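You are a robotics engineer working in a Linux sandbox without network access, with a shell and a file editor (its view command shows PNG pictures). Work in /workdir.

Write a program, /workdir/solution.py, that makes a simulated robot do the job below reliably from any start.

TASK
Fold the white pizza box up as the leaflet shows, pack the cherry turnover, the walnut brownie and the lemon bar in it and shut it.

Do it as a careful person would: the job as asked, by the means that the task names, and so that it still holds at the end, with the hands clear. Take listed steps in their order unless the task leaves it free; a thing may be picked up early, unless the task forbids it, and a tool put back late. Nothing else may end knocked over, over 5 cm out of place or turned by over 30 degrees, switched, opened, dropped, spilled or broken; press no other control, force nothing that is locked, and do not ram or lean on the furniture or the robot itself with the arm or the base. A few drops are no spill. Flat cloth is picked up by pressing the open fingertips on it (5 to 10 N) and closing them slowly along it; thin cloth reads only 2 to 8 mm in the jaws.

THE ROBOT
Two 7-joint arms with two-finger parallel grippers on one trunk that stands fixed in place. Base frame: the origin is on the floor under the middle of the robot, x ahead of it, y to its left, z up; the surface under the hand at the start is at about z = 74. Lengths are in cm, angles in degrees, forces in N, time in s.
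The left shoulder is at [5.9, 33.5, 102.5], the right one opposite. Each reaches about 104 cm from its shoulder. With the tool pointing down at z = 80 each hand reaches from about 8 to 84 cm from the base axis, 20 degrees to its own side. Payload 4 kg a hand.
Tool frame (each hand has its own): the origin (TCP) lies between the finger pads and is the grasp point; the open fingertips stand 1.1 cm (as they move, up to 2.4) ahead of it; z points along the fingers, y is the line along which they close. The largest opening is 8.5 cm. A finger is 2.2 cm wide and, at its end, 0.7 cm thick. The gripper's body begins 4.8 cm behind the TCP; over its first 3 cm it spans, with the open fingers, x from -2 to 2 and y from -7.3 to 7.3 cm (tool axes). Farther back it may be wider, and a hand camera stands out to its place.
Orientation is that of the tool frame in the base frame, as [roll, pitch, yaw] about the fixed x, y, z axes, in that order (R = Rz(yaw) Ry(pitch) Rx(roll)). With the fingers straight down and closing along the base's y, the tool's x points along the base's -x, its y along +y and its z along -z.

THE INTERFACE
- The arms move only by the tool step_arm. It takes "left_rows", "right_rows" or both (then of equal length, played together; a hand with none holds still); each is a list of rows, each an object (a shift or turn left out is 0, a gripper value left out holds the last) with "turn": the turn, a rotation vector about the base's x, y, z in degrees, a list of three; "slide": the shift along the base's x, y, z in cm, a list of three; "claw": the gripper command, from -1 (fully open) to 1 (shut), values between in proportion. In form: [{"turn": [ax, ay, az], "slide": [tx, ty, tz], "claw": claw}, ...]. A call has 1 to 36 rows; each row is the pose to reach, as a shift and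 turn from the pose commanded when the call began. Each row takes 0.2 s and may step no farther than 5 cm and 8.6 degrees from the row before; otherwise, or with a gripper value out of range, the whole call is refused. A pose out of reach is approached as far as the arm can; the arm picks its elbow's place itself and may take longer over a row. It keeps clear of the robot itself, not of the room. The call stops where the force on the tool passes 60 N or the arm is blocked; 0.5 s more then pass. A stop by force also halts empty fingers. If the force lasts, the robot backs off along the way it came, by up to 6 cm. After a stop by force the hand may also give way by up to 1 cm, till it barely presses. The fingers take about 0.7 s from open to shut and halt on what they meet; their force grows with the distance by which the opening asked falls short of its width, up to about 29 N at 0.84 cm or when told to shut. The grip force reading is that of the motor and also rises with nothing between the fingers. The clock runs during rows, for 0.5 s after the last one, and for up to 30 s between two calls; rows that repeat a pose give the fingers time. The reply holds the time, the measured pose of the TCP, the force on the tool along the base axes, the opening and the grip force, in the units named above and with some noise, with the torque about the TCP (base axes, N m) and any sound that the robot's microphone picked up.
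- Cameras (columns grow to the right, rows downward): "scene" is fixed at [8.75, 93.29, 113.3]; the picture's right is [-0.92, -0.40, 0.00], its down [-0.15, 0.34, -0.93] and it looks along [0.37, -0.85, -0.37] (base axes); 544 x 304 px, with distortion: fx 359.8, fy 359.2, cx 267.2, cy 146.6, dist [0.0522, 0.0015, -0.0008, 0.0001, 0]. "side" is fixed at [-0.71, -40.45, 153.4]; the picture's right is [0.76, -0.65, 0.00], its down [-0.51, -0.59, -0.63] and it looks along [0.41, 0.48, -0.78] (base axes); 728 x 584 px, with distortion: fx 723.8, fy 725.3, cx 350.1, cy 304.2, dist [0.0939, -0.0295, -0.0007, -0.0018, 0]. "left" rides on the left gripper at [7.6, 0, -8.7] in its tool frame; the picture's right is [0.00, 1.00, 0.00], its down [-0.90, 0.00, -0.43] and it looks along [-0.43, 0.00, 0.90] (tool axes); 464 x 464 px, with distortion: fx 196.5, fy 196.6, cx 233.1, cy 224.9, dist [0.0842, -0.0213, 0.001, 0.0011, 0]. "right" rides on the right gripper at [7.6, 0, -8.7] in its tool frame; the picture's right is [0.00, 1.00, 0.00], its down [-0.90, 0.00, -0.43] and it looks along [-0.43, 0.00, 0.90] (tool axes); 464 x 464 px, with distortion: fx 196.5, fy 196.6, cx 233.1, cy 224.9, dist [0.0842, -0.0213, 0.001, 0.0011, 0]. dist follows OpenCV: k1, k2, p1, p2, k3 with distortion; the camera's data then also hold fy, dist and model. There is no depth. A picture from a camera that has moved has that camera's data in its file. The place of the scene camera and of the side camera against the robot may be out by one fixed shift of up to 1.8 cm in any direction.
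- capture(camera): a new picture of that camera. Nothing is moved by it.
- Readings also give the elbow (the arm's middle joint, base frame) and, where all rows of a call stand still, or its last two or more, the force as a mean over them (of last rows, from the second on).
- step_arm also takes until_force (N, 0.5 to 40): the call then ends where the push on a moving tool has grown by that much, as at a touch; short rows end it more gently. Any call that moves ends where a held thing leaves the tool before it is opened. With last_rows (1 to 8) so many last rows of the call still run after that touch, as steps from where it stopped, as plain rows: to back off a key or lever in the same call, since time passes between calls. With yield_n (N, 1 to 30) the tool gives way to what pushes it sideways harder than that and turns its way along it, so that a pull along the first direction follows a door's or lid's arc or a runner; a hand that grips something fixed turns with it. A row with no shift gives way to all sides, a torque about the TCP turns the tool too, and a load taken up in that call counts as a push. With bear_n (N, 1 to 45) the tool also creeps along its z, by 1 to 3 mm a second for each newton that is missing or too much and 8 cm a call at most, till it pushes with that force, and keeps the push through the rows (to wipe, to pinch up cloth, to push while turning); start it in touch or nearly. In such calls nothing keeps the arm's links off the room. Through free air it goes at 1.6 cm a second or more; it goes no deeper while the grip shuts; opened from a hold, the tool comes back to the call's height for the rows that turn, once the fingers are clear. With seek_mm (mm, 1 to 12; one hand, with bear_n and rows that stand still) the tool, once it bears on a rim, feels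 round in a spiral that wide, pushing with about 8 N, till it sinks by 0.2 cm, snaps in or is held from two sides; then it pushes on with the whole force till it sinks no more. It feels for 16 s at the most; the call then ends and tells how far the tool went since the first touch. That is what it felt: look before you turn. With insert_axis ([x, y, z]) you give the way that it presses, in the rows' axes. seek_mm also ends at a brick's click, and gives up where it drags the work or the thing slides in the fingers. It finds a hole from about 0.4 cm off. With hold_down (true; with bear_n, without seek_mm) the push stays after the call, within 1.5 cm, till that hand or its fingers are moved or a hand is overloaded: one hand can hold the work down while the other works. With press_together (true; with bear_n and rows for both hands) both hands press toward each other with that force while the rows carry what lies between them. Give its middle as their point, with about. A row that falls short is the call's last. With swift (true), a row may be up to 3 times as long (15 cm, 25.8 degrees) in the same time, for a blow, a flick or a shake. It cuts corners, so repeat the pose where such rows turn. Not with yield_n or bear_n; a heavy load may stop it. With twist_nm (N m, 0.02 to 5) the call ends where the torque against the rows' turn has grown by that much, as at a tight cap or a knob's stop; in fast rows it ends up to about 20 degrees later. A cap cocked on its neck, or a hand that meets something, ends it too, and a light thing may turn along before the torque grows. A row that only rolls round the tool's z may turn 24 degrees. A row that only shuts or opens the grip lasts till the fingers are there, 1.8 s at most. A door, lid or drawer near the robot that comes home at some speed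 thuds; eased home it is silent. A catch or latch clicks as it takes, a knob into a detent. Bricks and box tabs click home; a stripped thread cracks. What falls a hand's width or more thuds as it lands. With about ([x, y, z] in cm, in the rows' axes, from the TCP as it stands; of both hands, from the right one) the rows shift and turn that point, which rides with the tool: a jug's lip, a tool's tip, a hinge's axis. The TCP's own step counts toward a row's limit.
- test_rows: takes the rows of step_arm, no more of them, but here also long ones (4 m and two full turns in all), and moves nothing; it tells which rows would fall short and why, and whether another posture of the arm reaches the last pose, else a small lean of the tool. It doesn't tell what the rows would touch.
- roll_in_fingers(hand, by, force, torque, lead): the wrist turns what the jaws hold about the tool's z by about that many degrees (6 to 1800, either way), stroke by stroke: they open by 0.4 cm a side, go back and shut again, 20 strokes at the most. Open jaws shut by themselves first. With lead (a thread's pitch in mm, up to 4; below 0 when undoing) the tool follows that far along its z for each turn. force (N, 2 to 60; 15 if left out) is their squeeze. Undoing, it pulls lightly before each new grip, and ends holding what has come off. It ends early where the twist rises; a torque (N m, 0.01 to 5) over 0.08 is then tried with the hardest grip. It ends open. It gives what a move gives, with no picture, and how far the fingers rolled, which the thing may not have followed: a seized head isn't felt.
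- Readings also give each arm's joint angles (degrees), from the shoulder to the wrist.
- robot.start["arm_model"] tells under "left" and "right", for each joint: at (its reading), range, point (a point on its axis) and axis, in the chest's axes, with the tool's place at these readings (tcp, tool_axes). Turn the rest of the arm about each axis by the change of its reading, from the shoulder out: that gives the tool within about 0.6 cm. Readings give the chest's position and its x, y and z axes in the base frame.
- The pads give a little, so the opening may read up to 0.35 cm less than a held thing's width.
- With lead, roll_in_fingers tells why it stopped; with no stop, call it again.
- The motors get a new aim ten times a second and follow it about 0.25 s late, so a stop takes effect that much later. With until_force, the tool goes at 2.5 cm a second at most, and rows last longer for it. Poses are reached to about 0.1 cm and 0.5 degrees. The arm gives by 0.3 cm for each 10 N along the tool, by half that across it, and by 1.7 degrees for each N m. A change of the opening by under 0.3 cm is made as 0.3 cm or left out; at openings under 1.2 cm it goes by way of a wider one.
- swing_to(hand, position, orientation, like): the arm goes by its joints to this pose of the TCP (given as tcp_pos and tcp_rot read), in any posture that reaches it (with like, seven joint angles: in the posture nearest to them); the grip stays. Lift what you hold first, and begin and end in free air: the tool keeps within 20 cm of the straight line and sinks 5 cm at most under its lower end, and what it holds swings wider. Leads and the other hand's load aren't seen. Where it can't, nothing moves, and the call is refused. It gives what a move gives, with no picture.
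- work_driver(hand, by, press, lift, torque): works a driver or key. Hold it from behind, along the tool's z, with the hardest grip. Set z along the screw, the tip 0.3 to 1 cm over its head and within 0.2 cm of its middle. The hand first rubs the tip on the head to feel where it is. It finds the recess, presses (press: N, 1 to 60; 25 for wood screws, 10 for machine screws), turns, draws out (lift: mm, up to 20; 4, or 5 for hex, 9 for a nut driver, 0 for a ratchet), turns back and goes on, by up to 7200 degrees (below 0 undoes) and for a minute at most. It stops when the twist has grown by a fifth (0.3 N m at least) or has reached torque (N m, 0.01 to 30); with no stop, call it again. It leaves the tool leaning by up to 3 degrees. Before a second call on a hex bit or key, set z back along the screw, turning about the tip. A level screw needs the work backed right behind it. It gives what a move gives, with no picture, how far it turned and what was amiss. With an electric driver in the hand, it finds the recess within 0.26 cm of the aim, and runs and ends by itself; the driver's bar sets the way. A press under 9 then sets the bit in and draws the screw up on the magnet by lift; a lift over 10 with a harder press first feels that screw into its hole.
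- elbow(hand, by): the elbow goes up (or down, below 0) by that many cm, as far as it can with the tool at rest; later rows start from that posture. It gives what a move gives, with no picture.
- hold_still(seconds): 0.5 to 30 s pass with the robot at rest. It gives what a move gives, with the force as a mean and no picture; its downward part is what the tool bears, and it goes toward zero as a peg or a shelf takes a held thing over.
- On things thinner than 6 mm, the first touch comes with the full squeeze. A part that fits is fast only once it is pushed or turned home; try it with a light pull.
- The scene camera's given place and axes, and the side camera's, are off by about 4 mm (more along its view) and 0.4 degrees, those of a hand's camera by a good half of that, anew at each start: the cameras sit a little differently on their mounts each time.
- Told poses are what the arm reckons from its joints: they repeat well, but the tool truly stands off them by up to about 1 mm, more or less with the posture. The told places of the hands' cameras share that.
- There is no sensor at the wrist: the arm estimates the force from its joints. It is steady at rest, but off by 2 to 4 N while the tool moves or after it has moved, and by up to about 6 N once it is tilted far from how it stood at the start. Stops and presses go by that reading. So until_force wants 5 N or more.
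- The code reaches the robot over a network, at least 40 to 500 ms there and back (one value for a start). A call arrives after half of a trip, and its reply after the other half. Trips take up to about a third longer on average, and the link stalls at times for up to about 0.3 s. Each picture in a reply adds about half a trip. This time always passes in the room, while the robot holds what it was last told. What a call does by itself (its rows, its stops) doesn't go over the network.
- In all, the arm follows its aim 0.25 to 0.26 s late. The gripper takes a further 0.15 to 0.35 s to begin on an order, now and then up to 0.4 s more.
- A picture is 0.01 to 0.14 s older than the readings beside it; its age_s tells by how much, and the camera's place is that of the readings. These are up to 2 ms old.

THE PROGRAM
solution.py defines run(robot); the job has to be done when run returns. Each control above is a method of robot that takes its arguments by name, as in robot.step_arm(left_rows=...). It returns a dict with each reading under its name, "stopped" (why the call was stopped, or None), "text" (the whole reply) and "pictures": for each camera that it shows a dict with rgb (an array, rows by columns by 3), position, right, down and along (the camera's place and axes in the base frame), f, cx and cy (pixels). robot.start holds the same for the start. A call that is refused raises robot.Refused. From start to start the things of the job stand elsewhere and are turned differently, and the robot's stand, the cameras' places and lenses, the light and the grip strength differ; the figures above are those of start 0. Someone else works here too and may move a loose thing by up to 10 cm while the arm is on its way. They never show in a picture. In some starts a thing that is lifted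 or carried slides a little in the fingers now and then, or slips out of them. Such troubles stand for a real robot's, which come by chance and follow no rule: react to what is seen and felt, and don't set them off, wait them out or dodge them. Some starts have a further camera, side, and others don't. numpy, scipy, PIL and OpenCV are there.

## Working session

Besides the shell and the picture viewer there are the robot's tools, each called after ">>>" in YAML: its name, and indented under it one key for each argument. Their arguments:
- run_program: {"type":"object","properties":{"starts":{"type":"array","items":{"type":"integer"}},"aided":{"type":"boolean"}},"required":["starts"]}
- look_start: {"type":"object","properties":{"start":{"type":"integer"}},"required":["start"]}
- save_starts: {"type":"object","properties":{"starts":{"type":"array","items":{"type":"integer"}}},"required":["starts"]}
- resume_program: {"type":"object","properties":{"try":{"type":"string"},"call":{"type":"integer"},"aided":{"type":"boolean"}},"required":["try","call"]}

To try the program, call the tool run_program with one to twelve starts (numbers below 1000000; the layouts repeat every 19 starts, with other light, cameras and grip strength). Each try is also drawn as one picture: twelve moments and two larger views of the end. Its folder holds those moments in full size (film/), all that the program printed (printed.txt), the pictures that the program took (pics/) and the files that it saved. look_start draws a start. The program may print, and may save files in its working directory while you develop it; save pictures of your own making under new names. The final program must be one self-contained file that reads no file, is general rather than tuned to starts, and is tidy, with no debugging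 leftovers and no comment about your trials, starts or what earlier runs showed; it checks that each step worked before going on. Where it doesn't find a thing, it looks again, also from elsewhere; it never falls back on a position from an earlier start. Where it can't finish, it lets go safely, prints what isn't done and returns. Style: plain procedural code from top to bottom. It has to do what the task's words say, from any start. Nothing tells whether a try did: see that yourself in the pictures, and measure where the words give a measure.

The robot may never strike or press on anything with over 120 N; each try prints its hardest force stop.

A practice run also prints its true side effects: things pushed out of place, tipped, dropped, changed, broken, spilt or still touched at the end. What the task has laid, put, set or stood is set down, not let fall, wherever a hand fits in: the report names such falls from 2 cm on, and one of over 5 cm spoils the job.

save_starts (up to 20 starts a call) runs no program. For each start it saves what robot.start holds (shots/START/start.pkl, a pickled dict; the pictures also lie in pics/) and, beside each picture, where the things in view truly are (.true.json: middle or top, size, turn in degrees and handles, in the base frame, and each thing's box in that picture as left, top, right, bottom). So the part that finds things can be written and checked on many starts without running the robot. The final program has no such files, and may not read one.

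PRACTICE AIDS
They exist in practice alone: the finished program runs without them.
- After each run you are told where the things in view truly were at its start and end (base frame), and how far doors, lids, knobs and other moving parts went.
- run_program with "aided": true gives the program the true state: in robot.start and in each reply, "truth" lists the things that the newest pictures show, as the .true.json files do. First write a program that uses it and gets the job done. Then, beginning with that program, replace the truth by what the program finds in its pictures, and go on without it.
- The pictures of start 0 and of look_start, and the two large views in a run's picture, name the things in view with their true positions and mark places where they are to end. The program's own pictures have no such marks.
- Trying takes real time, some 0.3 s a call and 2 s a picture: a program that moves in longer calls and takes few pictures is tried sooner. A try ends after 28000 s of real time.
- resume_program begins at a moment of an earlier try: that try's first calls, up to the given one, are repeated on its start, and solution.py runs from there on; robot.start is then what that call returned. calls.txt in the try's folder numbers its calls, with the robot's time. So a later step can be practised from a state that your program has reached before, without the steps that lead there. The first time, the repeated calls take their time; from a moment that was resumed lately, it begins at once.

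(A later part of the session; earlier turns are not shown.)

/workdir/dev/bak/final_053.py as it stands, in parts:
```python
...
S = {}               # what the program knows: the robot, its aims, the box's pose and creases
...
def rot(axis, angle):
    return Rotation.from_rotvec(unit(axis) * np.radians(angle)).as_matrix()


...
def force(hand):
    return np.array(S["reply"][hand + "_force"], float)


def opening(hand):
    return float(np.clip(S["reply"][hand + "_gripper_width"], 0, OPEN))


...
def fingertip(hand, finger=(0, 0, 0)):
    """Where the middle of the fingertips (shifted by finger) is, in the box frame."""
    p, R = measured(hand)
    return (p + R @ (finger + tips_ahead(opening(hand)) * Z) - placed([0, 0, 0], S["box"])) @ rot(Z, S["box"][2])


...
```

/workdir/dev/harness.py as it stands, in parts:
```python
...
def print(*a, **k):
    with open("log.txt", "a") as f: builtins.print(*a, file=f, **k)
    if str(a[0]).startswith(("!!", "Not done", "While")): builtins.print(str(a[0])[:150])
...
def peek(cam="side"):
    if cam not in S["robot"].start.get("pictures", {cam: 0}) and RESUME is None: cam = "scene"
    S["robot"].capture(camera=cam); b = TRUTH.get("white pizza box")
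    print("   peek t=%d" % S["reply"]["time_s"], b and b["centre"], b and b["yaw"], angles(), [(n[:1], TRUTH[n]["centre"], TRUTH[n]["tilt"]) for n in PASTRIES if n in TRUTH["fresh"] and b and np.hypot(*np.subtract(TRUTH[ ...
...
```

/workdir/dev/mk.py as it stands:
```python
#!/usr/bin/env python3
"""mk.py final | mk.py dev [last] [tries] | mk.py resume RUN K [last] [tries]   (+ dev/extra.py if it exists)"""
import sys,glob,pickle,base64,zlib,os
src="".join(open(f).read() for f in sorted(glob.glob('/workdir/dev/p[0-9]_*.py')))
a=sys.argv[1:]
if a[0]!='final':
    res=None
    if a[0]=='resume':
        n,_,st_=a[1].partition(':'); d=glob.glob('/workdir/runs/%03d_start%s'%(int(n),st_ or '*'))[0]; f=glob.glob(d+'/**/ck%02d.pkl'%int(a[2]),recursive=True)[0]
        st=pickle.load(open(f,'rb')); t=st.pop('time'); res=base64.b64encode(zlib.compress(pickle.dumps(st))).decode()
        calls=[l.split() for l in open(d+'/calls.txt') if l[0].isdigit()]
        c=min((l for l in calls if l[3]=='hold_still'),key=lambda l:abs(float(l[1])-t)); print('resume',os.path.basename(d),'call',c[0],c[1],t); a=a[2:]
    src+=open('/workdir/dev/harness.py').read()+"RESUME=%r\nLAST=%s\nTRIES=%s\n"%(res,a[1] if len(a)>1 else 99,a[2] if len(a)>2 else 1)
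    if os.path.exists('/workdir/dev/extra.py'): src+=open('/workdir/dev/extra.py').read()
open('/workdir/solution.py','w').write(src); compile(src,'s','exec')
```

```bash
cd /workdir; cat dev/p8_run.py; ls dev; cat dev/p5*.py
```

```text
# ---------------------------------------------------------------- the job

def let_go():
    """Set down what is carried, take both hands off the box and bring them back to their own sides."""
    if carrying():
        p, R = S["right"]
        play("right", rows_along((p, R), [(p - (fingertip("right")[2] - 0.5) * Z, R, None)], 0.4, 8)[:36], until_force=6)
    S["load"] = False
    if S["holder"]:
        release()
    for hand in OTHER:
        set_opening(hand, min(opening(hand) + 2, OPEN))
        p, R = S[hand]
        play(hand, rows_along((p, R), [(p - 5 * R[:, 2], R, None)], 1.0, 8))
    for hand in OTHER:
        try:
            park(hand, 26)
        except Failed:
            take_posture(hand)


STEPS = [
    ("finding the blank", survey),
    ("folding the near side", fold_near_side),
    ("folding the far side", fold_far_side),
    ("folding the back ears", fold_back_ears),
    ("folding the front ears", fold_front_ears),
    ("raising the front wall", raise_front),
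    ("locking the front wall", lock_front),
    ("folding the far wing", fold_far_wing),
    ("folding the near wing", fold_near_wing),
    ("folding the flap", fold_flap),
    ("packing the cherry turnover", lambda: pack("cherry turnover")),
    ("packing the walnut brownie", lambda: pack("walnut brownie")),
    ("packing the lemon bar", lambda: pack("lemon bar")),
    ("shutting the lid", shut_lid),
]


def succeeds(robot, title, step):
    try:
        step()
    except (Failed, robot.Refused, ValueError, cv2.error) as trouble:
        print("While %s: %s." % (title, trouble))
        return False
    return True


def run(robot):
    S.update(robot=robot, reply=robot.start, mount={}, creases=dict.fromkeys(PANELS, 0), packed={}, holder=None,
             load=False, clicks=0, edge=0, clear=np.zeros((len(MAP_X), len(MAP_Y)), bool))
    for hand in OTHER:
        S[hand] = measured(hand)
    for k, (title, step) in enumerate(STEPS):
        expect({})
        for _ in range(6):
            if succeeds(robot, title, step):
                break
            succeeds(robot, "letting go", let_go)
        else:
            print("Not done: " + ", ".join(title for title, _ in STEPS[k:]) + ".")
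            return
    print("The box is folded, packed and shut.")
a.png
b.png
bak
ds.py
e1.py
e10.py
e11.py
e12.py
e13.py
e14.py
e15.py
e2.py
e3.py
e4.py
e5.py
e6.py
e7.py
e8.py
e9.py
fitk.py
harness.py
lay.py
lib0.py
lib1.py
lib2.py
mk.py
mock.py
moves.py
p1_head.py
p2_model.py
p3_see.py
p4_move.py
p5_find.py
p6_fold.py
p7_pack.py
p8_run.py
reach.py
scenes.png
sides.png
sub.py
summ.py
t1.py
t10.py
t11.py
t12.py
t2.py
t3.py
t4.py
t5.py
t6.py
t7.py
t8.py
t9.py
util.py
# ---------------------------------------------------------------- finding things

def take(camera):
    """A picture from rest. A hand that looks is in free air, so its aim is where it stands."""
    wait(0.5)
    if camera in OTHER and np.linalg.norm(pushed_back(camera)) > 0.25:
        S[camera] = measured(camera)
    return view_of(S["robot"].capture(camera=camera)["pictures"][camera], camera)


def expect(*options):
    """Believe the first of these settings of the creases, till a view speaks for another one."""
    S["creases"].update(options[0])
    S["options"] = options


def likeliest(view):
    """Note the setting of the creases that the view bears out clearly best."""
    options = ({},) + S["options"]
    evidence = table_map(view, 0.5 * (~view["table"] & ~view["gripper"]) - view["table"])
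    evidence[MAP_X < S["edge"] + 1] = 0
    scores = [np.sum(evidence * cover(view, box_solids(option), S["box"])) for option in options]
    S["creases"].update(options[int(np.argmax(scores)) if max(scores) > scores[0] + 6 else 0])


def box_in(view):
    """The box's place in this view: where it was, or wherever else it clearly fits better. None if in doubt."""
    solids = box_solids()
    bent = [box_solids({name: angle + (9 if angle < 0 else 4)}) for name, angle in S["creases"].items() if angle]
    place, count, share = fit(view, solids, S["box"], bent, 0.5)
    if share < 0.85:
        found = search(view, card_evidence(view), solids, S["box"], S["box"][2] + np.arange(-45, 46, 3), 2.5)[1]
        other = max((fit(view, solids, guess, bent) for guess in (S["box"], found)), key=lambda result: result[1])
        if other[1] > 1.15 * count + 5:
            return other[0] if other[1] >= 70 and other[2] > 0.7 else None
    return place if count >= 25 and share > 0.6 else None


def note_food(view):
    """Keep the map of the clear table up to date, as pastries may have been moved."""
    food = table_map(view, view["brown"] | (view["warmth"] > 0.25)) > 0.3
    food[(grown(cover(view, box_solids(), S["box"]), 1.5) > 0) | (MAP_X < S["edge"] + 2)[:, None]] = False
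    S["clear"] = S["clear"] & (grown(food, 2.0) == 0) | (table_map(view, view["table"]) > 0.9)


def look(hand):
    """Find the box and the likeliest setting of its creases, from where the hand is or else from higher up.
    Returns the view and how far the box had moved."""
    for rise in (0, 8, 8):
        if rise:
            play(hand, rows_along(S[hand], [(S[hand][0] + rise * Z, S[hand][1], None)], 3, 8))
        view = take(hand)
        likeliest(view)
        place = box_in(view)
        if place is not None:
            ends = [[0, -12, 0], [0, 28, 0]]
            moved = np.linalg.norm(placed(ends, place) - placed(ends, S["box"]), axis=1).max()
            S["box"] = place
            likeliest(view)
            note_food(view)
            return view, moved
    raise Failed("the box is not to be seen")


def check_room(hand, edge, out):
    """See that nothing has come to lie before this edge of the blank, where the fingers are to go down."""
    view = take(hand)
    cells = np.stack(np.meshgrid(MAP_X, MAP_Y, [TABLE], indexing="ij"), -1)[:, :, 0]
    cells = (cells - placed(edge, S["box"])) @ rot(Z, S["box"][2])
    off, aside = cells @ out, np.abs(cells @ np.cross(Z, out))
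    things = (table_map(view, ~view["table"] & ~view["gripper"]) > 0.9) & (MAP_X > S["edge"] + 1.5)[:, None]
    things &= (off > 1) & (off < 10) & (aside < 10)
    S["clear"] &= ~things
    if np.sum(things & (off < 3.8) & (aside < 6)) > 1:
        raise Failed("something lies in the way of the fingers")


def hover(hand, point, R, width=0.0, finger=(0, 0, 0), height=10.0):
    """Bring the hand over a point of the box and make sure that the box is still there."""
    for _ in range(3):
        travel(hand, pose(np.r_[point[:2], height], R, width, finger), height)
        if look(hand)[1] < 1.5:
            return
        if S["holder"]:
            raise Failed("the box has slid from under the hand")
    raise Failed("the box does not stay in place")


def look_over(hand, y, R, height=18.0):
    """A view from over the box's middle line, with the other hand parked."""
    point = np.array([0, y, height])
    travel(hand, pose(point, in_reach(hand, point, R), OPEN), height, alone=True)
    return look(hand)


def map_table(views):
    """Note the table's near edge, and where the table is clear (or hidden only by the blank)."""
    table = sum(table_map(view, view["table"]) > 0.9 for view in views) > 0
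    S["edge"] = MAP_X[np.argmax(table.sum(axis=1) > 30)]
    S["clear"] = table | (grown(cover(views[0], box_solids(), S["box"]), 1.0) > 0) | (MAP_X < S["edge"] + 1.5)[:, None]


def first_sight(pictures):
    """Roughly find the blank and the table. Returns how well the blank's outline fits."""
    views = [view_of(picture, camera) for camera, picture in pictures.items()]
    evidence = np.clip(sum(card_evidence(view) * (1 if view["camera"] in OTHER else 0.4) for view in views), -1, 1)
    overhead = {"position": [50, 0, 1000]}
    score, S["box"] = search(overhead, evidence, box_solids(), np.array([50.0, 5.0]), np.arange(-180, 180, 3), 2.5)
    map_table(views)
    return score


def calibrate(views):
    """Fit the flat blank's place together with the way each hand's camera sits on its mount."""
    def settle(values):
        S["box"], S["mount"] = values[:3], {"left": values[3:9], "right": values[9:]}

    def residuals(values):
        settle(values)
        return np.concatenate([misses(m, solids, values[:3]) for m in matches] + [3 * values[3:] / np.tile([0.2] * 3 + [0.25] * 3, 2)])

    solids, values = box_solids(), np.r_[S["box"], np.zeros(12)]
    for reach in (1.6, 0.8, 0.5):
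        settle(values)
        matches = [edges(view, solids, values[:3], reach)[0] for view in views]
        values = least_squares(residuals, values, loss="soft_l1", f_scale=2.0).x
    settle(values)


def survey():
    """Find the blank and the clear part of the table, looking from several sides with each hand."""
    score = first_sight(S["robot"].start["pictures"])
    for hand in OTHER:
        take_posture(hand)
    for hand in OTHER:
        park(hand)
    if score < 0.4:
        first_sight({camera: take(camera) for camera in ("left", "right", "scene")})
    views = []
    for hand, y, yaws in (("left", 10, (0, 90, 180)), ("right", -4, (-180, -90, 0))):
        for yaw, height in zip(yaws, (24, 15, 24)):
            view, moved = look_over(hand, y, tool(yaw - S["box"][2]), height)
            if views and moved > 2.5:
                raise Failed("the blank has moved")
            views.append(view)
        park(hand)
    calibrate(views)
    map_table(views)


def pastry_in(view, name, near=None):
    """The place of a pastry on the table in this view, or None."""
    solids = [PASTRIES[name][0]]
    light, warm = view["light"], view["warmth"] > 0.25
    own = {"cherry turnover": warm & (light > 0.65), "walnut brownie": view["brown"],
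           "lemon bar": ~warm & (light > 0.8) & ~view["table"]}[name]
    own = table_map(view, own, 1.0)
    solid = table_map(view, ~view["table"] & ~view["gripper"], 1.0)
    evidence = solid * (cv2.blur(own, (5, 5)) > 0.2) - table_map(view, view["table"], 1.0)
    evidence[grown(cover(view, box_solids(), S["box"], 1.0), 0.5) > 0] = -0.5
    evidence[MAP_X < S["edge"]] = 0
    near, least = (np.array(view["position"][:2]), 0.35) if near is None else (near, 0.2)
    score, place = search(view, evidence, solids, near, np.arange(0, 360 if name == "cherry turnover" else 180, 10), 1.0, 1.0)
    place = search(view, evidence, solids, place, place[2] + np.arange(-20, 21, 5), 1.0, 1.0)[1]
    place, _, share = fit(view, solids, fit(view, solids, place)[0])
    colour = np.mean(own[cover(view, solids, place, 1.0) > 0])
    return place if score > 0.5 and share > 0.7 and colour > least else None


def find_pastry(name):
    """Look over the table from one place after another. Returns the pastry's place, or None."""
    for x, y in ((48, -16), (38, -24), (60, -10), (58, -30), (40, 0)):
        point = np.array([x, y, 24])
        travel("right", pose(point, in_reach("right", point, tool(0), (0, 0, 0)), OPEN, frame=(0, 0, 0)), alone=True)
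        place = pastry_in(take("right"), name)
        if place is not None:
            return place
    return None


def footprint(name, place, margin):
    """A pastry's outline on the box's floor, with a margin."""
    length, width = np.ptp(PASTRIES[name][0][:, :2], axis=0) + 2 * margin
    return cv2.boxPoints(((place[0], place[1]), (length, width), place[2]))


def food_in_box():
    """The place (in the box frame) and size of the food in the box that is not yet accounted for, or None."""
    for _ in range(3):
        view, moved = look_over("right", -7.5, tool(-90))
        if moved < 1.5:
            break
    steps = np.arange(-8.4, 8.41, 0.1)
    at = pixels(view, placed(np.stack(np.meshgrid(steps, steps, [1.4]), -1)[:, :, 0], S["box"]))
    warmth, light = sample(view["warmth"], at), sample(view["light"], at)
    food = np.uint8((warmth > np.percentile(warmth, 40) + 0.13) | (light < 0.45 * np.median(light)))
    food[sample(view["table"] | view["gripper"], at, 1.0) > 0.1] = 0
    for name, place in S["packed"].items():
        cv2.fillConvexPoly(food, np.int32((footprint(name, place, 0.6) - steps[0]) / 0.1), 0)
    count, patches = cv2.connectedComponents(cv2.dilate(food, np.ones((7, 7))))
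    rows, columns = max((np.nonzero(food * (patches == k)) for k in range(count)), key=lambda cells: len(cells[0]))
    if len(rows) < 100:
        return None
    (x, y), size, yaw = cv2.minAreaRect(np.float32(np.c_[steps[columns], steps[rows]]))
    return (np.array([x, y, yaw + 90 * (size[0] < size[1])]), np.sort(size)[::-1]) if min(size) > 1.2 else None
```

```bash
cd /workdir; cat dev/p4_move.py; for s in 208 211 215; do cat runs/04[78]_start$s/printed.txt; done
```

```text
# ---------------------------------------------------------------- moving

SHOULDER = {"left": np.array([5.9, 33.5, 102.5]), "right": np.array([5.9, -33.5, 102.5])}
OTHER = {"left": "right", "right": "left"}
DOWN = np.diag([-1.0, 1.0, -1.0])
POSTURE = {"left": [-30, 25, -45, 90, 20, 85, 60], "right": [-25, 25, -45, 90, 20, 85, 60]}     # joints mid-range
HOME_YAWS = {"left": (40, 300), "right": (-290, 10)}
OPEN = 8.5
FACE = 1.1           # half a finger's width


def tool(yaw, tilt=0.0, toward=0.0):
    """Fingers down, turned by yaw, with the wrist leaning by tilt toward a heading."""
    return rot(rot(Z, toward) @ Y, tilt) @ rot(Z, yaw) @ DOWN


def tips_ahead(width):
    return np.sqrt(5.71 ** 2 - (width / 2 - 0.55) ** 2) - 3.27


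def pose(point, R, width=0.0, finger=(0, 0, 0), frame=None):
    """The row that puts the middle of the fingertips (shifted by finger, in tool axes) at a point of the box."""
    frame = S["box"] if frame is None else frame
    return placed(point - R @ (finger + tips_ahead(width) * Z), frame), rot(Z, frame[2]) @ R, width


def measured(hand):
    reply = S["reply"]
    return (np.array(reply[hand + "_tcp_pos"], float),
            Rotation.from_euler("xyz", reply[hand + "_tcp_rot"], degrees=True).as_matrix())


def force(hand):
    return np.array(S["reply"][hand + "_force"], float)


def opening(hand):
    return float(np.clip(S["reply"][hand + "_gripper_width"], 0, OPEN))


def carrying():
    """Whether the right hand's fingers bear on a pastry. The force is small, so it is read up to three times."""
    for _ in range(3 if S["load"] else 0):
        if S["reply"]["right_finger_force"] > 0.35:
            return True
        wait(0.5)
    return False


def fingertip(hand, finger=(0, 0, 0)):
    """Where the middle of the fingertips (shifted by finger) is, in the box frame."""
    p, R = measured(hand)
    return (p + R @ (finger + tips_ahead(opening(hand)) * Z) - placed([0, 0, 0], S["box"])) @ rot(Z, S["box"][2])


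def pushed_back(hand):
    """How far the hand is kept from its aim by what it touches, in the box's axes."""
    return (measured(hand)[0] - S[hand][0]) @ rot(Z, S["box"][2])


def wait(seconds):
    S["reply"] = S["robot"].hold_still(seconds=seconds)


def rows_along(start, way, step, turn):
    rows = []
    p0, R0 = start
    for p1, R1, width in way:
        by = turn_between(R0, R1)
        count = max(1, int(np.ceil(max(np.linalg.norm(p1 - p0) / step, np.linalg.norm(by) / turn))))
        rows += [(p0 + (p1 - p0) * k / count, turned(by * k / count, R0), width) for k in range(1, count + 1)]
        p0, R0 = p1, R1
    return rows


def play(hand, rows, **options):
    """One call of step_arm. A stop leaves both arms where they are, so a hand that holds down presses anew."""
    p0, R0 = S[hand]
    orders = [{"slide": (p - p0).tolist(), "turn": turn_between(R0, R).tolist()} for p, R, _ in rows]
    for order, (_, _, width) in zip(orders, rows):
        if width is not None:
            order["claw"] = float(np.clip(1 - width / 4.26, -1, 1))
    reply = S["reply"] = S["robot"].step_arm(**{hand + "_rows": orders}, **options)
    S["clicks"] += reply["text"].count("click")
    trouble = reply["stopped"] or ("out of reach" if "out of reach" in reply["text"] else None)
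    S[hand] = measured(hand) if trouble else rows[-1][:2]
    if reply["stopped"]:
        other, aim = OTHER[hand], S[OTHER[hand]]
        S[other] = measured(other)
        if np.linalg.norm(S[other][0] - aim[0]) > 0.5 and S["holder"] == other:
            play(other, rows_along(S[other], [aim + (None,)], 0.6, 8))
    return trouble


def go(hand, way, step=3.0, turn=8.0, **options):
    """Move through the poses (position, axes, opening); fails where the hand is stopped or falls short."""
    rows = rows_along(S[hand], way, step, turn)
    while rows:
        trouble = play(hand, rows[:36], **options)
        if trouble and S["load"] and not carrying():
            raise Failed("the pastry has slipped out of the fingers")
        if trouble and "left the tool" in trouble:
            done = int(trouble.split("row ")[1].split()[0])
            rest = rows[min(done, len(rows) - 1):]
            rows = rows_along(S[hand], rest[:1], step, turn) + rest[1:]
        elif trouble and not (trouble == "out of reach" and np.linalg.norm(S[hand][0] - rows[:36][-1][0]) < 0.3):
            raise Failed("the %s hand could not go on (%s)" % (hand, trouble.split(";")[0]))
        else:
            rows = rows_along(S[hand], rows[36:37], step, turn) + rows[37:]


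def lower(hand, target):
    """A short way near things: it ends at a touch."""
    go(hand, [target], step=0.5, until_force=12)


def set_opening(hand, width):
    go(hand, [S[hand] + (width,)] * 4)


def wrist_distance(hand, wrist):
    return np.linalg.norm(wrist - SHOULDER[hand], axis=-1)


def in_reach(hand, point, R, frame=None, farthest=69.0):
    """The tool's axes, leant as far as it takes to bring the wrist within the arm's range."""
    frame = S["box"] if frame is None else frame
    for _ in range(45):
        arm = placed(point - 33.4 * R[:, 2], frame) - SHOULDER[hand]
        if 26.5 < np.linalg.norm(arm) < farthest:
            break
        R = rot(np.cross(Z, arm @ rot(Z, frame[2])), 1.0 if np.linalg.norm(arm) < 40 else -1.0) @ R
    return R


def yaw_and_lean(hand, R):
    """The tool's yaw, within the range of this hand's wrist, and its lean from upright."""
    yaw = np.degrees(np.arctan2(-R[1, 0] - R[0, 1], R[1, 1] - R[0, 0]))
    yaw = (yaw + 45) % 360 - 45 if hand == "left" else (yaw - 45) % -360 + 45
    return np.r_[yaw, turn_between(tool(yaw), R)]


def home(hand):
    """A place on the hand's own side where it can turn freely."""
    y = np.clip(S["box"][1] + 45, 50, 64) if hand == "left" else min(S["box"][1] - 34, -18)
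    return np.array([41, y, TABLE + 24])


def take_posture(hand):
    """Swing the arm, high over the table, into the posture from which the wrist turns freely either way."""
    side = np.sign(SHOULDER[hand][1])
    for x, y, z in ((40, 38, 110), (44, 30, 112), (36, 44, 106)):
        try:
            S["reply"] = S["robot"].swing_to(hand=hand, position=[x, side * y, z], orientation=[180, 0, -90 * side],
                                             like=POSTURE[hand])
        except S["robot"].Refused:
            continue
        S[hand] = measured(hand)
        return
    raise Failed("the %s arm cannot swing round" % hand)


def travel(hand, target, height=12.0, alone=False):
    """Up, across and down to the target. Wide turns are made at home, unless the other hand is far off."""
    (p0, R0), (p1, R1, width) = S[hand], target
    start, end = yaw_and_lean(hand, R0), yaw_and_lean(hand, R1)
    stops = [(p0, start)]
    if abs(end[0] - start[0]) > 60 and not alone:
        stops += [(home(hand), np.r_[np.clip(axes[0], *HOME_YAWS[hand]), 0, 0, 0]) for axes in (start, end)]
    stops = [(np.r_[p[:2], max(p[2], TABLE + height)], a) for p, a in stops + [(p1, end)]]
    way = [(stops[0][0], R0, None)]
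    for (pa, a), (pb, b) in zip(stops, stops[1:]):
        count = int(max(np.linalg.norm(b - a) / 8, np.linalg.norm(pb - pa) / 4)) + 1
        for part in np.arange(1, count + 1) / count:
            axes = a + part * (b - a)
            way.append((pa + part * (pb - pa), turned(axes[1:], tool(axes[0])), width))
    go(hand, way + [target], step=4.5, turn=8.5)


def park(hand, height=12.0):
    yaw = np.clip(yaw_and_lean(hand, S[hand][1])[0], *HOME_YAWS[hand])
    travel(hand, (home(hand) + max(0, height - 24) * Z, tool(yaw), None), height, alone=True)


While raising the front wall: something lies in the way of the fingers.
While locking the front wall: the front wall's tabs have not caught.
The box is folded, packed and shut.
While locking the front wall: the front wall's tabs have not caught.
The box is folded, packed and shut.
While locking the front wall: the front wall's tabs have not caught.
The box is folded, packed and shut.
```

```bash
cd /workdir; cat > dev/extra.py <<'EOF'

_play = play
def play(hand, rows, **o):
    r = _play(hand, rows, **o)
    names = [f.name for f in traceback.extract_stack()]
    if {"roll_inner_wall", "pinch_wall", "press_tabs_home"} & set(names) and "hold_behind_front" not in names:
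        print("   .", [n for n in names if n not in ("go", "play")][-1], hand[0], "tip", fingertip(hand), "open %.2f" % opening("right"), "F", force(hand) @ rot(Z, S["box"][2]), end=" ")
        peek()
    return r
EOF
python3 dev/mk.py dev 6 2
```

```text
(no output)
```

>>> run_program:
  starts: [233,208,211,215]
  aided: true

```text
start 233: the program ran to its end; ended at 667 s after 240 calls; force stops 0; side effects: none; picture: runs/054_start233/film.png
truly, at the start (base frame, cm): white pizza box middle [49.3, 17.8, 74.1], turned -16.0 degrees; cherry turnover middle [60.3, -2.5, 75.0], turned -10.0 degrees; white pizza box inside top [49.4, 18.0, 74.3], turned -16.0 degrees; walnut brownie middle [69.4, -12.1, 74.9], turned 168.0 degrees; lemon bar middle [42.9, -8.3, 75.0], turned -20.0 degrees; white pizza box back wall middle [52.7, 29.4, 74.1], turned to -0.0 degrees (shut 90.0, open 0.0); white pizza box lid middle [55.9, 40.5, 74.1], turned to 0.0 degrees (shut 90.0, open 0.0); white pizza box left back ear middle [41.6, 32.6, 74.1], turned to 0.0 degrees (shut 90.0, open 0.0); white pizza box left lid wing middle [45.8, 43.8, 74.1], turned to 0.0 degrees (shut 90.0, open 0.0); white pizza box inner wall middle [44.5, 1.0, 74.1], turned to 0.0 degrees (shut 90.0, open 0.0); white pizza box right back ear middle [63.8, 26.2, 74.1], turned to 0.0 degrees (shut 90.0, open 0.0); white pizza box right front ear middle [57.1, 2.9, 74.1], turned to -0.0 degrees (shut 90.0, open 0.0); white pizza box right lid wing middle [66.1, 37.9, 74.1], turned to 0.0 degrees (shut 90.0, open 0.0); white pizza box wall top middle [45.2, 3.6, 74.1], turned to -0.0 degrees (shut 90.0, open 0.0); white pizza box left side middle [38.2, 21.0, 74.1], turned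 to 0.0 degrees (shut 90.0, open 0.0); white pizza box lid flap middle [59.0, 51.2, 74.1], turned to 0.0 degrees (shut 90.0, open 0.0)
truly, at the end (base frame, cm): white pizza box middle [44.9, 20.3, 74.2], turned 0.0 degrees; cherry turnover middle [60.3, -2.5, 75.0], turned -10.0 degrees; white pizza box inside top [44.9, 20.4, 74.3], turned 0.0 degrees; walnut brownie middle [69.4, -12.1, 74.9], turned 168.0 degrees; lemon bar middle [42.9, -8.3, 75.0], turned -20.0 degrees; white pizza box wall top middle [44.9, 10.9, 78.9], turned to 92.2 degrees (shut 90.0, open 0.0); white pizza box inner wall middle [44.9, 11.3, 76.6], turned to 86.9 degrees (shut 90.0, open 0.0); white pizza box front wall middle [44.9, 10.6, 76.6], turned to 89.4 degrees (shut 90.0, open 0.0); white pizza box left side middle [35.8, 20.3, 76.6], turned to 89.7 degrees (shut 90.0, open 0.0); white pizza box right side middle [54.1, 20.2, 76.6], turned to 89.7 degrees (shut 90.0, open 0.0); white pizza box left back ear middle [38.6, 29.5, 76.6], turned to 93.8 degrees (shut 90.0, open 0.0); white pizza box right back ear middle [51.5, 29.3, 76.6], turned to 95.5 degrees (shut 90.0, open 0.0); white pizza box back wall middle [45.0, 32.3, 74.2], turned to -0.1 degrees (shut 90.0, open 0.0); white pizza box lid middle [45.1, 43.9, 74.1], turned to 0.1 degrees (shut 90.0, open 0.0); white pizza box left lid wing middle [34.6, 44.3, 74.2], turned to 0.0 degrees (shut 90.0, open 0.0); white pizza box right lid wing middle [55.7, 44.1, 74.2], turned to 0.0 degrees (shut 90.0, open 0.0)
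truly, parts that move: white pizza box back wall turns from 90 (shut) to 0 (open) degrees: -0 at the start, -1 to 0.4 on the way, -0.1 at the end; white pizza box lid turns from 90 (shut) to 0 (open) degrees: 0 at the start, -0.4 to 0.1 on the way, 0.1 at the end; white pizza box left back ear turns from 90 (shut) to 0 (open) degrees: 0 at the start, -27.9 to 157.8 on the way, 93.8 at the end; white pizza box left lid wing turns from 90 (shut) to 0 (open) degrees: 0 at the start, 0 to 0 on the way, 0 at the end; white pizza box inner wall turns from 90 (shut) to 0 (open) degrees: 0 at the start, 0 to 120.6 on the way, 86.9 at the end; white pizza box right back ear turns from 90 (shut) to 0 (open) degrees: 0 at the start, -46.5 to 161.8 on the way, 95.5 at the end; white pizza box right front ear turns from 90 (shut) to 0 (open) degrees: -0 at the start, -46.6 to 140.2 on the way, 89.6 at the end; white pizza box right lid wing turns from 90 (shut) to 0 (open) degrees: 0 at the start, 0 to 0.1 on the way, 0 at the end

start 208: the program ran to its end; ended at 620 s after 266 calls; force stops 0; side effects: none; picture: runs/054_start208/film.png
truly, at the start (base frame, cm): white pizza box middle [52.6, 15.0, 74.1], turned -24.0 degrees; cherry turnover middle [44.0, -24.8, 75.0], turned 26.0 degrees; white pizza box inside top [52.7, 15.1, 74.3], turned -24.0 degrees; walnut brownie middle [41.4, -12.0, 74.9], turned -164.0 degrees; lemon bar middle [53.2, -16.8, 75.0], turned 4.0 degrees; white pizza box front wall middle [47.7, 3.9, 74.1], turned to -0.0 degrees (shut 90.0, open 0.0); white pizza box left front ear middle [37.1, 8.5, 74.1], turned to -0.0 degrees (shut 90.0, open 0.0); white pizza box left side middle [42.1, 19.7, 74.1], turned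 to 0.0 degrees (shut 90.0, open 0.0); white pizza box wall top middle [46.6, 1.4, 74.1], turned to -0.0 degrees (shut 90.0, open 0.0); white pizza box inner wall middle [45.5, -1.0, 74.1], turned to 0.0 degrees (shut 90.0, open 0.0); white pizza box right front ear middle [58.2, -0.9, 74.1], turned to -0.0 degrees (shut 90.0, open 0.0); white pizza box right side middle [63.2, 10.3, 74.1], turned to 0.0 degrees (shut 90.0, open 0.0); white pizza box back wall middle [57.5, 26.0, 74.1], turned to -0.0 degrees (shut 90.0, open 0.0); white pizza box left back ear middle [47.0, 30.7, 74.1], turned to 0.0 degrees (shut 90.0, open 0.0); white pizza box right back ear middle [68.1, 21.3, 74.1], turned to 0.0 degrees (shut 90.0, open 0.0)
truly, at the end (base frame, cm): white pizza box middle [46.0, 16.1, 74.2], turned -1.0 degrees; cherry turnover middle [44.0, -24.8, 75.0], turned 26.0 degrees; white pizza box inside top [46.0, 16.2, 74.3], turned -1.0 degrees; walnut brownie middle [41.4, -12.0, 74.9], turned -164.0 degrees; lemon bar middle [53.2, -16.8, 75.0], turned 4.0 degrees; white pizza box wall top middle [45.9, 6.7, 78.9], turned to 93.4 degrees (shut 90.0, open 0.0); white pizza box front wall middle [45.9, 6.4, 76.6], turned to 89.4 degrees (shut 90.0, open 0.0); white pizza box inner wall middle [45.9, 7.1, 76.5], turned to 85.8 degrees (shut 90.0, open 0.0); white pizza box left side middle [36.8, 16.2, 76.6], turned to 89.8 degrees (shut 90.0, open 0.0); white pizza box right side middle [55.2, 16.0, 76.6], turned to 89.8 degrees (shut 90.0, open 0.0); white pizza box left back ear middle [39.6, 25.3, 76.6], turned to 94.1 degrees (shut 90.0, open 0.0); white pizza box right back ear middle [52.6, 25.1, 76.6], turned to 93.5 degrees (shut 90.0, open 0.0); white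 pizza box back wall middle [46.1, 28.1, 74.2], turned to -0.1 degrees (shut 90.0, open 0.0); white pizza box lid middle [46.3, 39.7, 74.1], turned to 0.1 degrees (shut 90.0, open 0.0); white pizza box left lid wing middle [35.7, 40.2, 74.2], turned to 0.0 degrees (shut 90.0, open 0.0); white pizza box right lid wing middle [56.9, 39.9, 74.2], turned to 0.0 degrees (shut 90.0, open 0.0)
truly, parts that move: white pizza box front wall turns from 90 (shut) to 0 (open) degrees: -0 at the start, -0 to 91 on the way, 89.4 at the end; white pizza box left front ear turns from 90 (shut) to 0 (open) degrees: -0 at the start, -35.3 to 139.3 on the way, 89.6 at the end; white pizza box left side turns from 90 (shut) to 0 (open) degrees: 0 at the start, 0 to 148.3 on the way, 89.8 at the end; white pizza box wall top turns from 90 (shut) to 0 (open) degrees: -0 at the start, -0 to 94.8 on the way, 93.4 at the end; white pizza box inner wall turns from 90 (shut) to 0 (open) degrees: 0 at the start, 0 to 119.5 on the way, 85.8 at the end; white pizza box right front ear turns from 90 (shut) to 0 (open) degrees: -0 at the start, -28.2 to 138.8 on the way, 89.6 at the end; white pizza box right side turns from 90 (shut) to 0 (open) degrees: 0 at the start, 0 to 146.8 on the way, 89.8 at the end; white pizza box back wall turns from 90 (shut) to 0 (open) degrees: -0 at the start, -0.8 to 0.3 on the way, -0.1 at the end
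!! While raising the front wall: something lies in the way of the fingers. t=418

start 211: the program ran to its end; ended at 607 s after 242 calls; force stops 0; side effects: none; picture: runs/054_start211/film.png
truly, at the start (base frame, cm): white pizza box middle [58.9, 25.8, 74.1], turned 25.0 degrees; cherry turnover middle [41.6, -15.9, 75.0], turned -150.0 degrees; white pizza box inside top [58.8, 26.0, 74.3], turned 25.0 degrees; walnut brownie middle [54.9, -23.3, 74.9], turned -125.0 degrees; lemon bar middle [56.2, -2.3, 75.0], turned 88.0 degrees; white pizza box left back ear middle [43.3, 31.9, 74.1], turned to 0.0 degrees (shut 90.0, open 0.0); white pizza box left side middle [48.4, 21.0, 74.1], turned to 0.0 degrees (shut 90.0, open 0.0); white pizza box back wall middle [53.8, 36.8, 74.1], turned to -0.0 degrees (shut 90.0, open 0.0); white pizza box left lid wing middle [39.2, 43.1, 74.1], turned to 0.0 degrees (shut 90.0, open 0.0); white pizza box left front ear middle [53.5, 9.9, 74.1], turned to -0.0 degrees (shut 90.0, open 0.0); white pizza box lid middle [48.9, 47.3, 74.1], turned to 0.0 degrees (shut 90.0, open 0.0); white pizza box front wall middle [63.9, 14.9, 74.1], turned to -0.0 degrees (shut 90.0, open 0.0); white pizza box right back ear middle [64.3, 41.6, 74.1], turned to 0.0 degrees (shut 90.0, open 0.0); white pizza box right side middle [69.4, 30.7, 74.1], turned to 0.0 degrees (shut 90.0, open 0.0); white pizza box wall top middle [65.1, 12.4, 74.1], turned to -0.0 degrees (shut 90.0, open 0.0); white pizza box inner wall middle [66.2, 10.0, 74.1], turned to 0.0 degrees (shut 90.0, open 0.0)
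truly, at the end (base frame, cm): white pizza box middle [45.8, 26.1, 74.2], turned 0.0 degrees; cherry turnover middle [41.6, -15.9, 75.0], turned -150.0 degrees; white pizza box inside top [45.8, 26.3, 74.3], turned 0.0 degrees; walnut brownie middle [54.9, -23.3, 74.9], turned -125.0 degrees; lemon bar middle [56.2, -2.3, 75.0], turned 88.0 degrees; white pizza box wall top middle [45.9, 16.7, 78.9], turned to 93.2 degrees (shut 90.0, open 0.0); white pizza box front wall middle [45.9, 16.4, 76.6], turned to 89.4 degrees (shut 90.0, open 0.0); white pizza box inner wall middle [45.9, 17.1, 76.6], turned to 86.0 degrees (shut 90.0, open 0.0); white pizza box left side middle [36.7, 26.0, 76.6], turned to 89.7 degrees (shut 90.0, open 0.0); white pizza box right side middle [55.0, 26.2, 76.6], turned to 89.7 degrees (shut 90.0, open 0.0); white pizza box left back ear middle [39.3, 35.1, 76.6], turned to 95.0 degrees (shut 90.0, open 0.0); white pizza box right back ear middle [52.2, 35.3, 76.6], turned to 93.9 degrees (shut 90.0, open 0.0); white pizza box back wall middle [45.8, 38.2, 74.2], turned to -0.2 degrees (shut 90.0, open 0.0); white pizza box lid middle [45.7, 49.7, 74.1], turned to 0.1 degrees (shut 90.0, open 0.0); white pizza box left lid wing middle [35.1, 50.0, 74.2], turned to 0.0 degrees (shut 90.0, open 0.0); white pizza box right lid wing middle [56.2, 50.1, 74.2], turned to 0.0 degrees (shut 90.0, open 0.0)
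truly, parts that move: white pizza box left back ear turns from 90 (shut) to 0 (open) degrees: 0 at the start, -27.9 to 159.2 on the way, 95 at the end; white pizza box left side turns from 90 (shut) to 0 (open) degrees: 0 at the start, 0 to 146.6 on the way, 89.7 at the end; white pizza box back wall turns from 90 (shut) to 0 (open) degrees: -0 at the start, -1.9 to 0.4 on the way, -0.2 at the end; white pizza box left lid wing turns from 90 (shut) to 0 (open) degrees: 0 at the start, 0 to 0 on the way, 0 at the end; white pizza box left front ear turns from 90 (shut) to 0 (open) degrees: -0 at the start, -27.9 to 139.2 on the way, 89.6 at the end; white pizza box lid turns from 90 (shut) to 0 (open) degrees: 0 at the start, -0.9 to 0.1 on the way, 0.1 at the end; white pizza box front wall turns from 90 (shut) to 0 (open) degrees: -0 at the start, -0 to 91.7 on the way, 89.4 at the end; white pizza box right back ear turns from 90 (shut) to 0 (open) degrees: 0 at the start, -36.3 to 158.5 on the way, 93.9 at the end

start 215: the program ran to its end; ended at 650 s after 245 calls; force stops 0; side effects: none; picture: runs/054_start215/film.png
truly, at the start (base frame, cm): white pizza box middle [47.6, 16.9, 74.1], turned -14.0 degrees; cherry turnover middle [43.2, -26.2, 75.0], turned -92.0 degrees; white pizza box inside top [47.7, 17.0, 74.3], turned -14.0 degrees; walnut brownie middle [42.9, -16.7, 74.9], turned 158.0 degrees; lemon bar middle [63.7, -9.9, 75.0], turned -116.0 degrees; white pizza box front wall middle [44.8, 5.2, 74.1], turned to -0.0 degrees (shut 90.0, open 0.0); white pizza box wall top middle [44.1, 2.5, 74.1], turned to -0.0 degrees (shut 90.0, open 0.0); white pizza box inner wall middle [43.5, -0.1, 74.1], turned to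 0.0 degrees (shut 90.0, open 0.0); white pizza box left front ear middle [33.5, 7.8, 74.1], turned to -0.0 degrees (shut 90.0, open 0.0); white pizza box left side middle [36.4, 19.6, 74.1], turned to 0.0 degrees (shut 90.0, open 0.0); white pizza box right front ear middle [55.9, 2.2, 74.1], turned to -0.0 degrees (shut 90.0, open 0.0); white pizza box right side middle [58.9, 14.1, 74.1], turned to 0.0 degrees (shut 90.0, open 0.0); white pizza box back wall middle [50.5, 28.6, 74.1], turned to -0.0 degrees (shut 90.0, open 0.0); white pizza box left back ear middle [39.3, 31.3, 74.1], turned to 0.0 degrees (shut 90.0, open 0.0); white pizza box right back ear middle [61.7, 25.8, 74.1], turned to 0.0 degrees (shut 90.0, open 0.0)
truly, at the end (base frame, cm): white pizza box middle [47.5, 11.2, 74.2], turned 1.0 degrees; cherry turnover middle [43.2, -26.2, 75.0], turned -92.0 degrees; white pizza box inside top [47.5, 11.4, 74.3], turned 1.0 degrees; walnut brownie middle [42.9, -16.7, 74.9], turned 158.0 degrees; lemon bar middle [63.7, -9.9, 75.0], turned -116.0 degrees; white pizza box wall top middle [47.7, 1.9, 78.9], turned to 94.5 degrees (shut 90.0, open 0.0); white pizza box inner wall middle [47.7, 2.3, 76.5], turned to 84.6 degrees (shut 90.0, open 0.0); white pizza box front wall middle [47.7, 1.6, 76.6], turned to 89.4 degrees (shut 90.0, open 0.0); white pizza box left side middle [38.4, 11.1, 76.6], turned to 90.2 degrees (shut 90.0, open 0.0); white pizza box right side middle [56.7, 11.4, 76.6], turned to 90.3 degrees (shut 90.0, open 0.0); white pizza box left back ear middle [40.9, 20.3, 76.5], turned to 94.1 degrees (shut 90.0, open 0.0); white pizza box right back ear middle [53.8, 20.4, 76.5], turned to 95.3 degrees (shut 90.0, open 0.0);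 white pizza box back wall middle [47.3, 23.3, 74.2], turned to -0.1 degrees (shut 90.0, open 0.0); white pizza box lid middle [47.1, 34.9, 74.1], turned to 0.1 degrees (shut 90.0, open 0.0); white pizza box left lid wing middle [36.5, 35.0, 74.2], turned to 0.0 degrees (shut 90.0, open 0.0); white pizza box right lid wing middle [57.7, 35.4, 74.2], turned to 0.0 degrees (shut 90.0, open 0.0)
truly, parts that move: white pizza box front wall turns from 90 (shut) to 0 (open) degrees: -0 at the start, -0 to 90.9 on the way, 89.4 at the end; white pizza box wall top turns from 90 (shut) to 0 (open) degrees: -0 at the start, -0 to 97.9 on the way, 94.5 at the end; white pizza box inner wall turns from 90 (shut) to 0 (open) degrees: 0 at the start, 0 to 108.7 on the way, 84.6 at the end; white pizza box left front ear turns from 90 (shut) to 0 (open) degrees: -0 at the start, -38.2 to 142 on the way, 89.6 at the end; white pizza box left side turns from 90 (shut) to 0 (open) degrees: 0 at the start, 0 to 149 on the way, 90.2 at the end; white pizza box right front ear turns from 90 (shut) to 0 (open) degrees: -0 at the start, -50 to 138.9 on the way, 89.6 at the end; white pizza box right side turns from 90 (shut) to 0 (open) degrees: 0 at the start, 0 to 152.1 on the way, 90.3 at the end; white pizza box back wall turns from 90 (shut) to 0 (open) degrees: -0 at the start, -0.7 to 0.4 on the way, -0.1 at the end
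```

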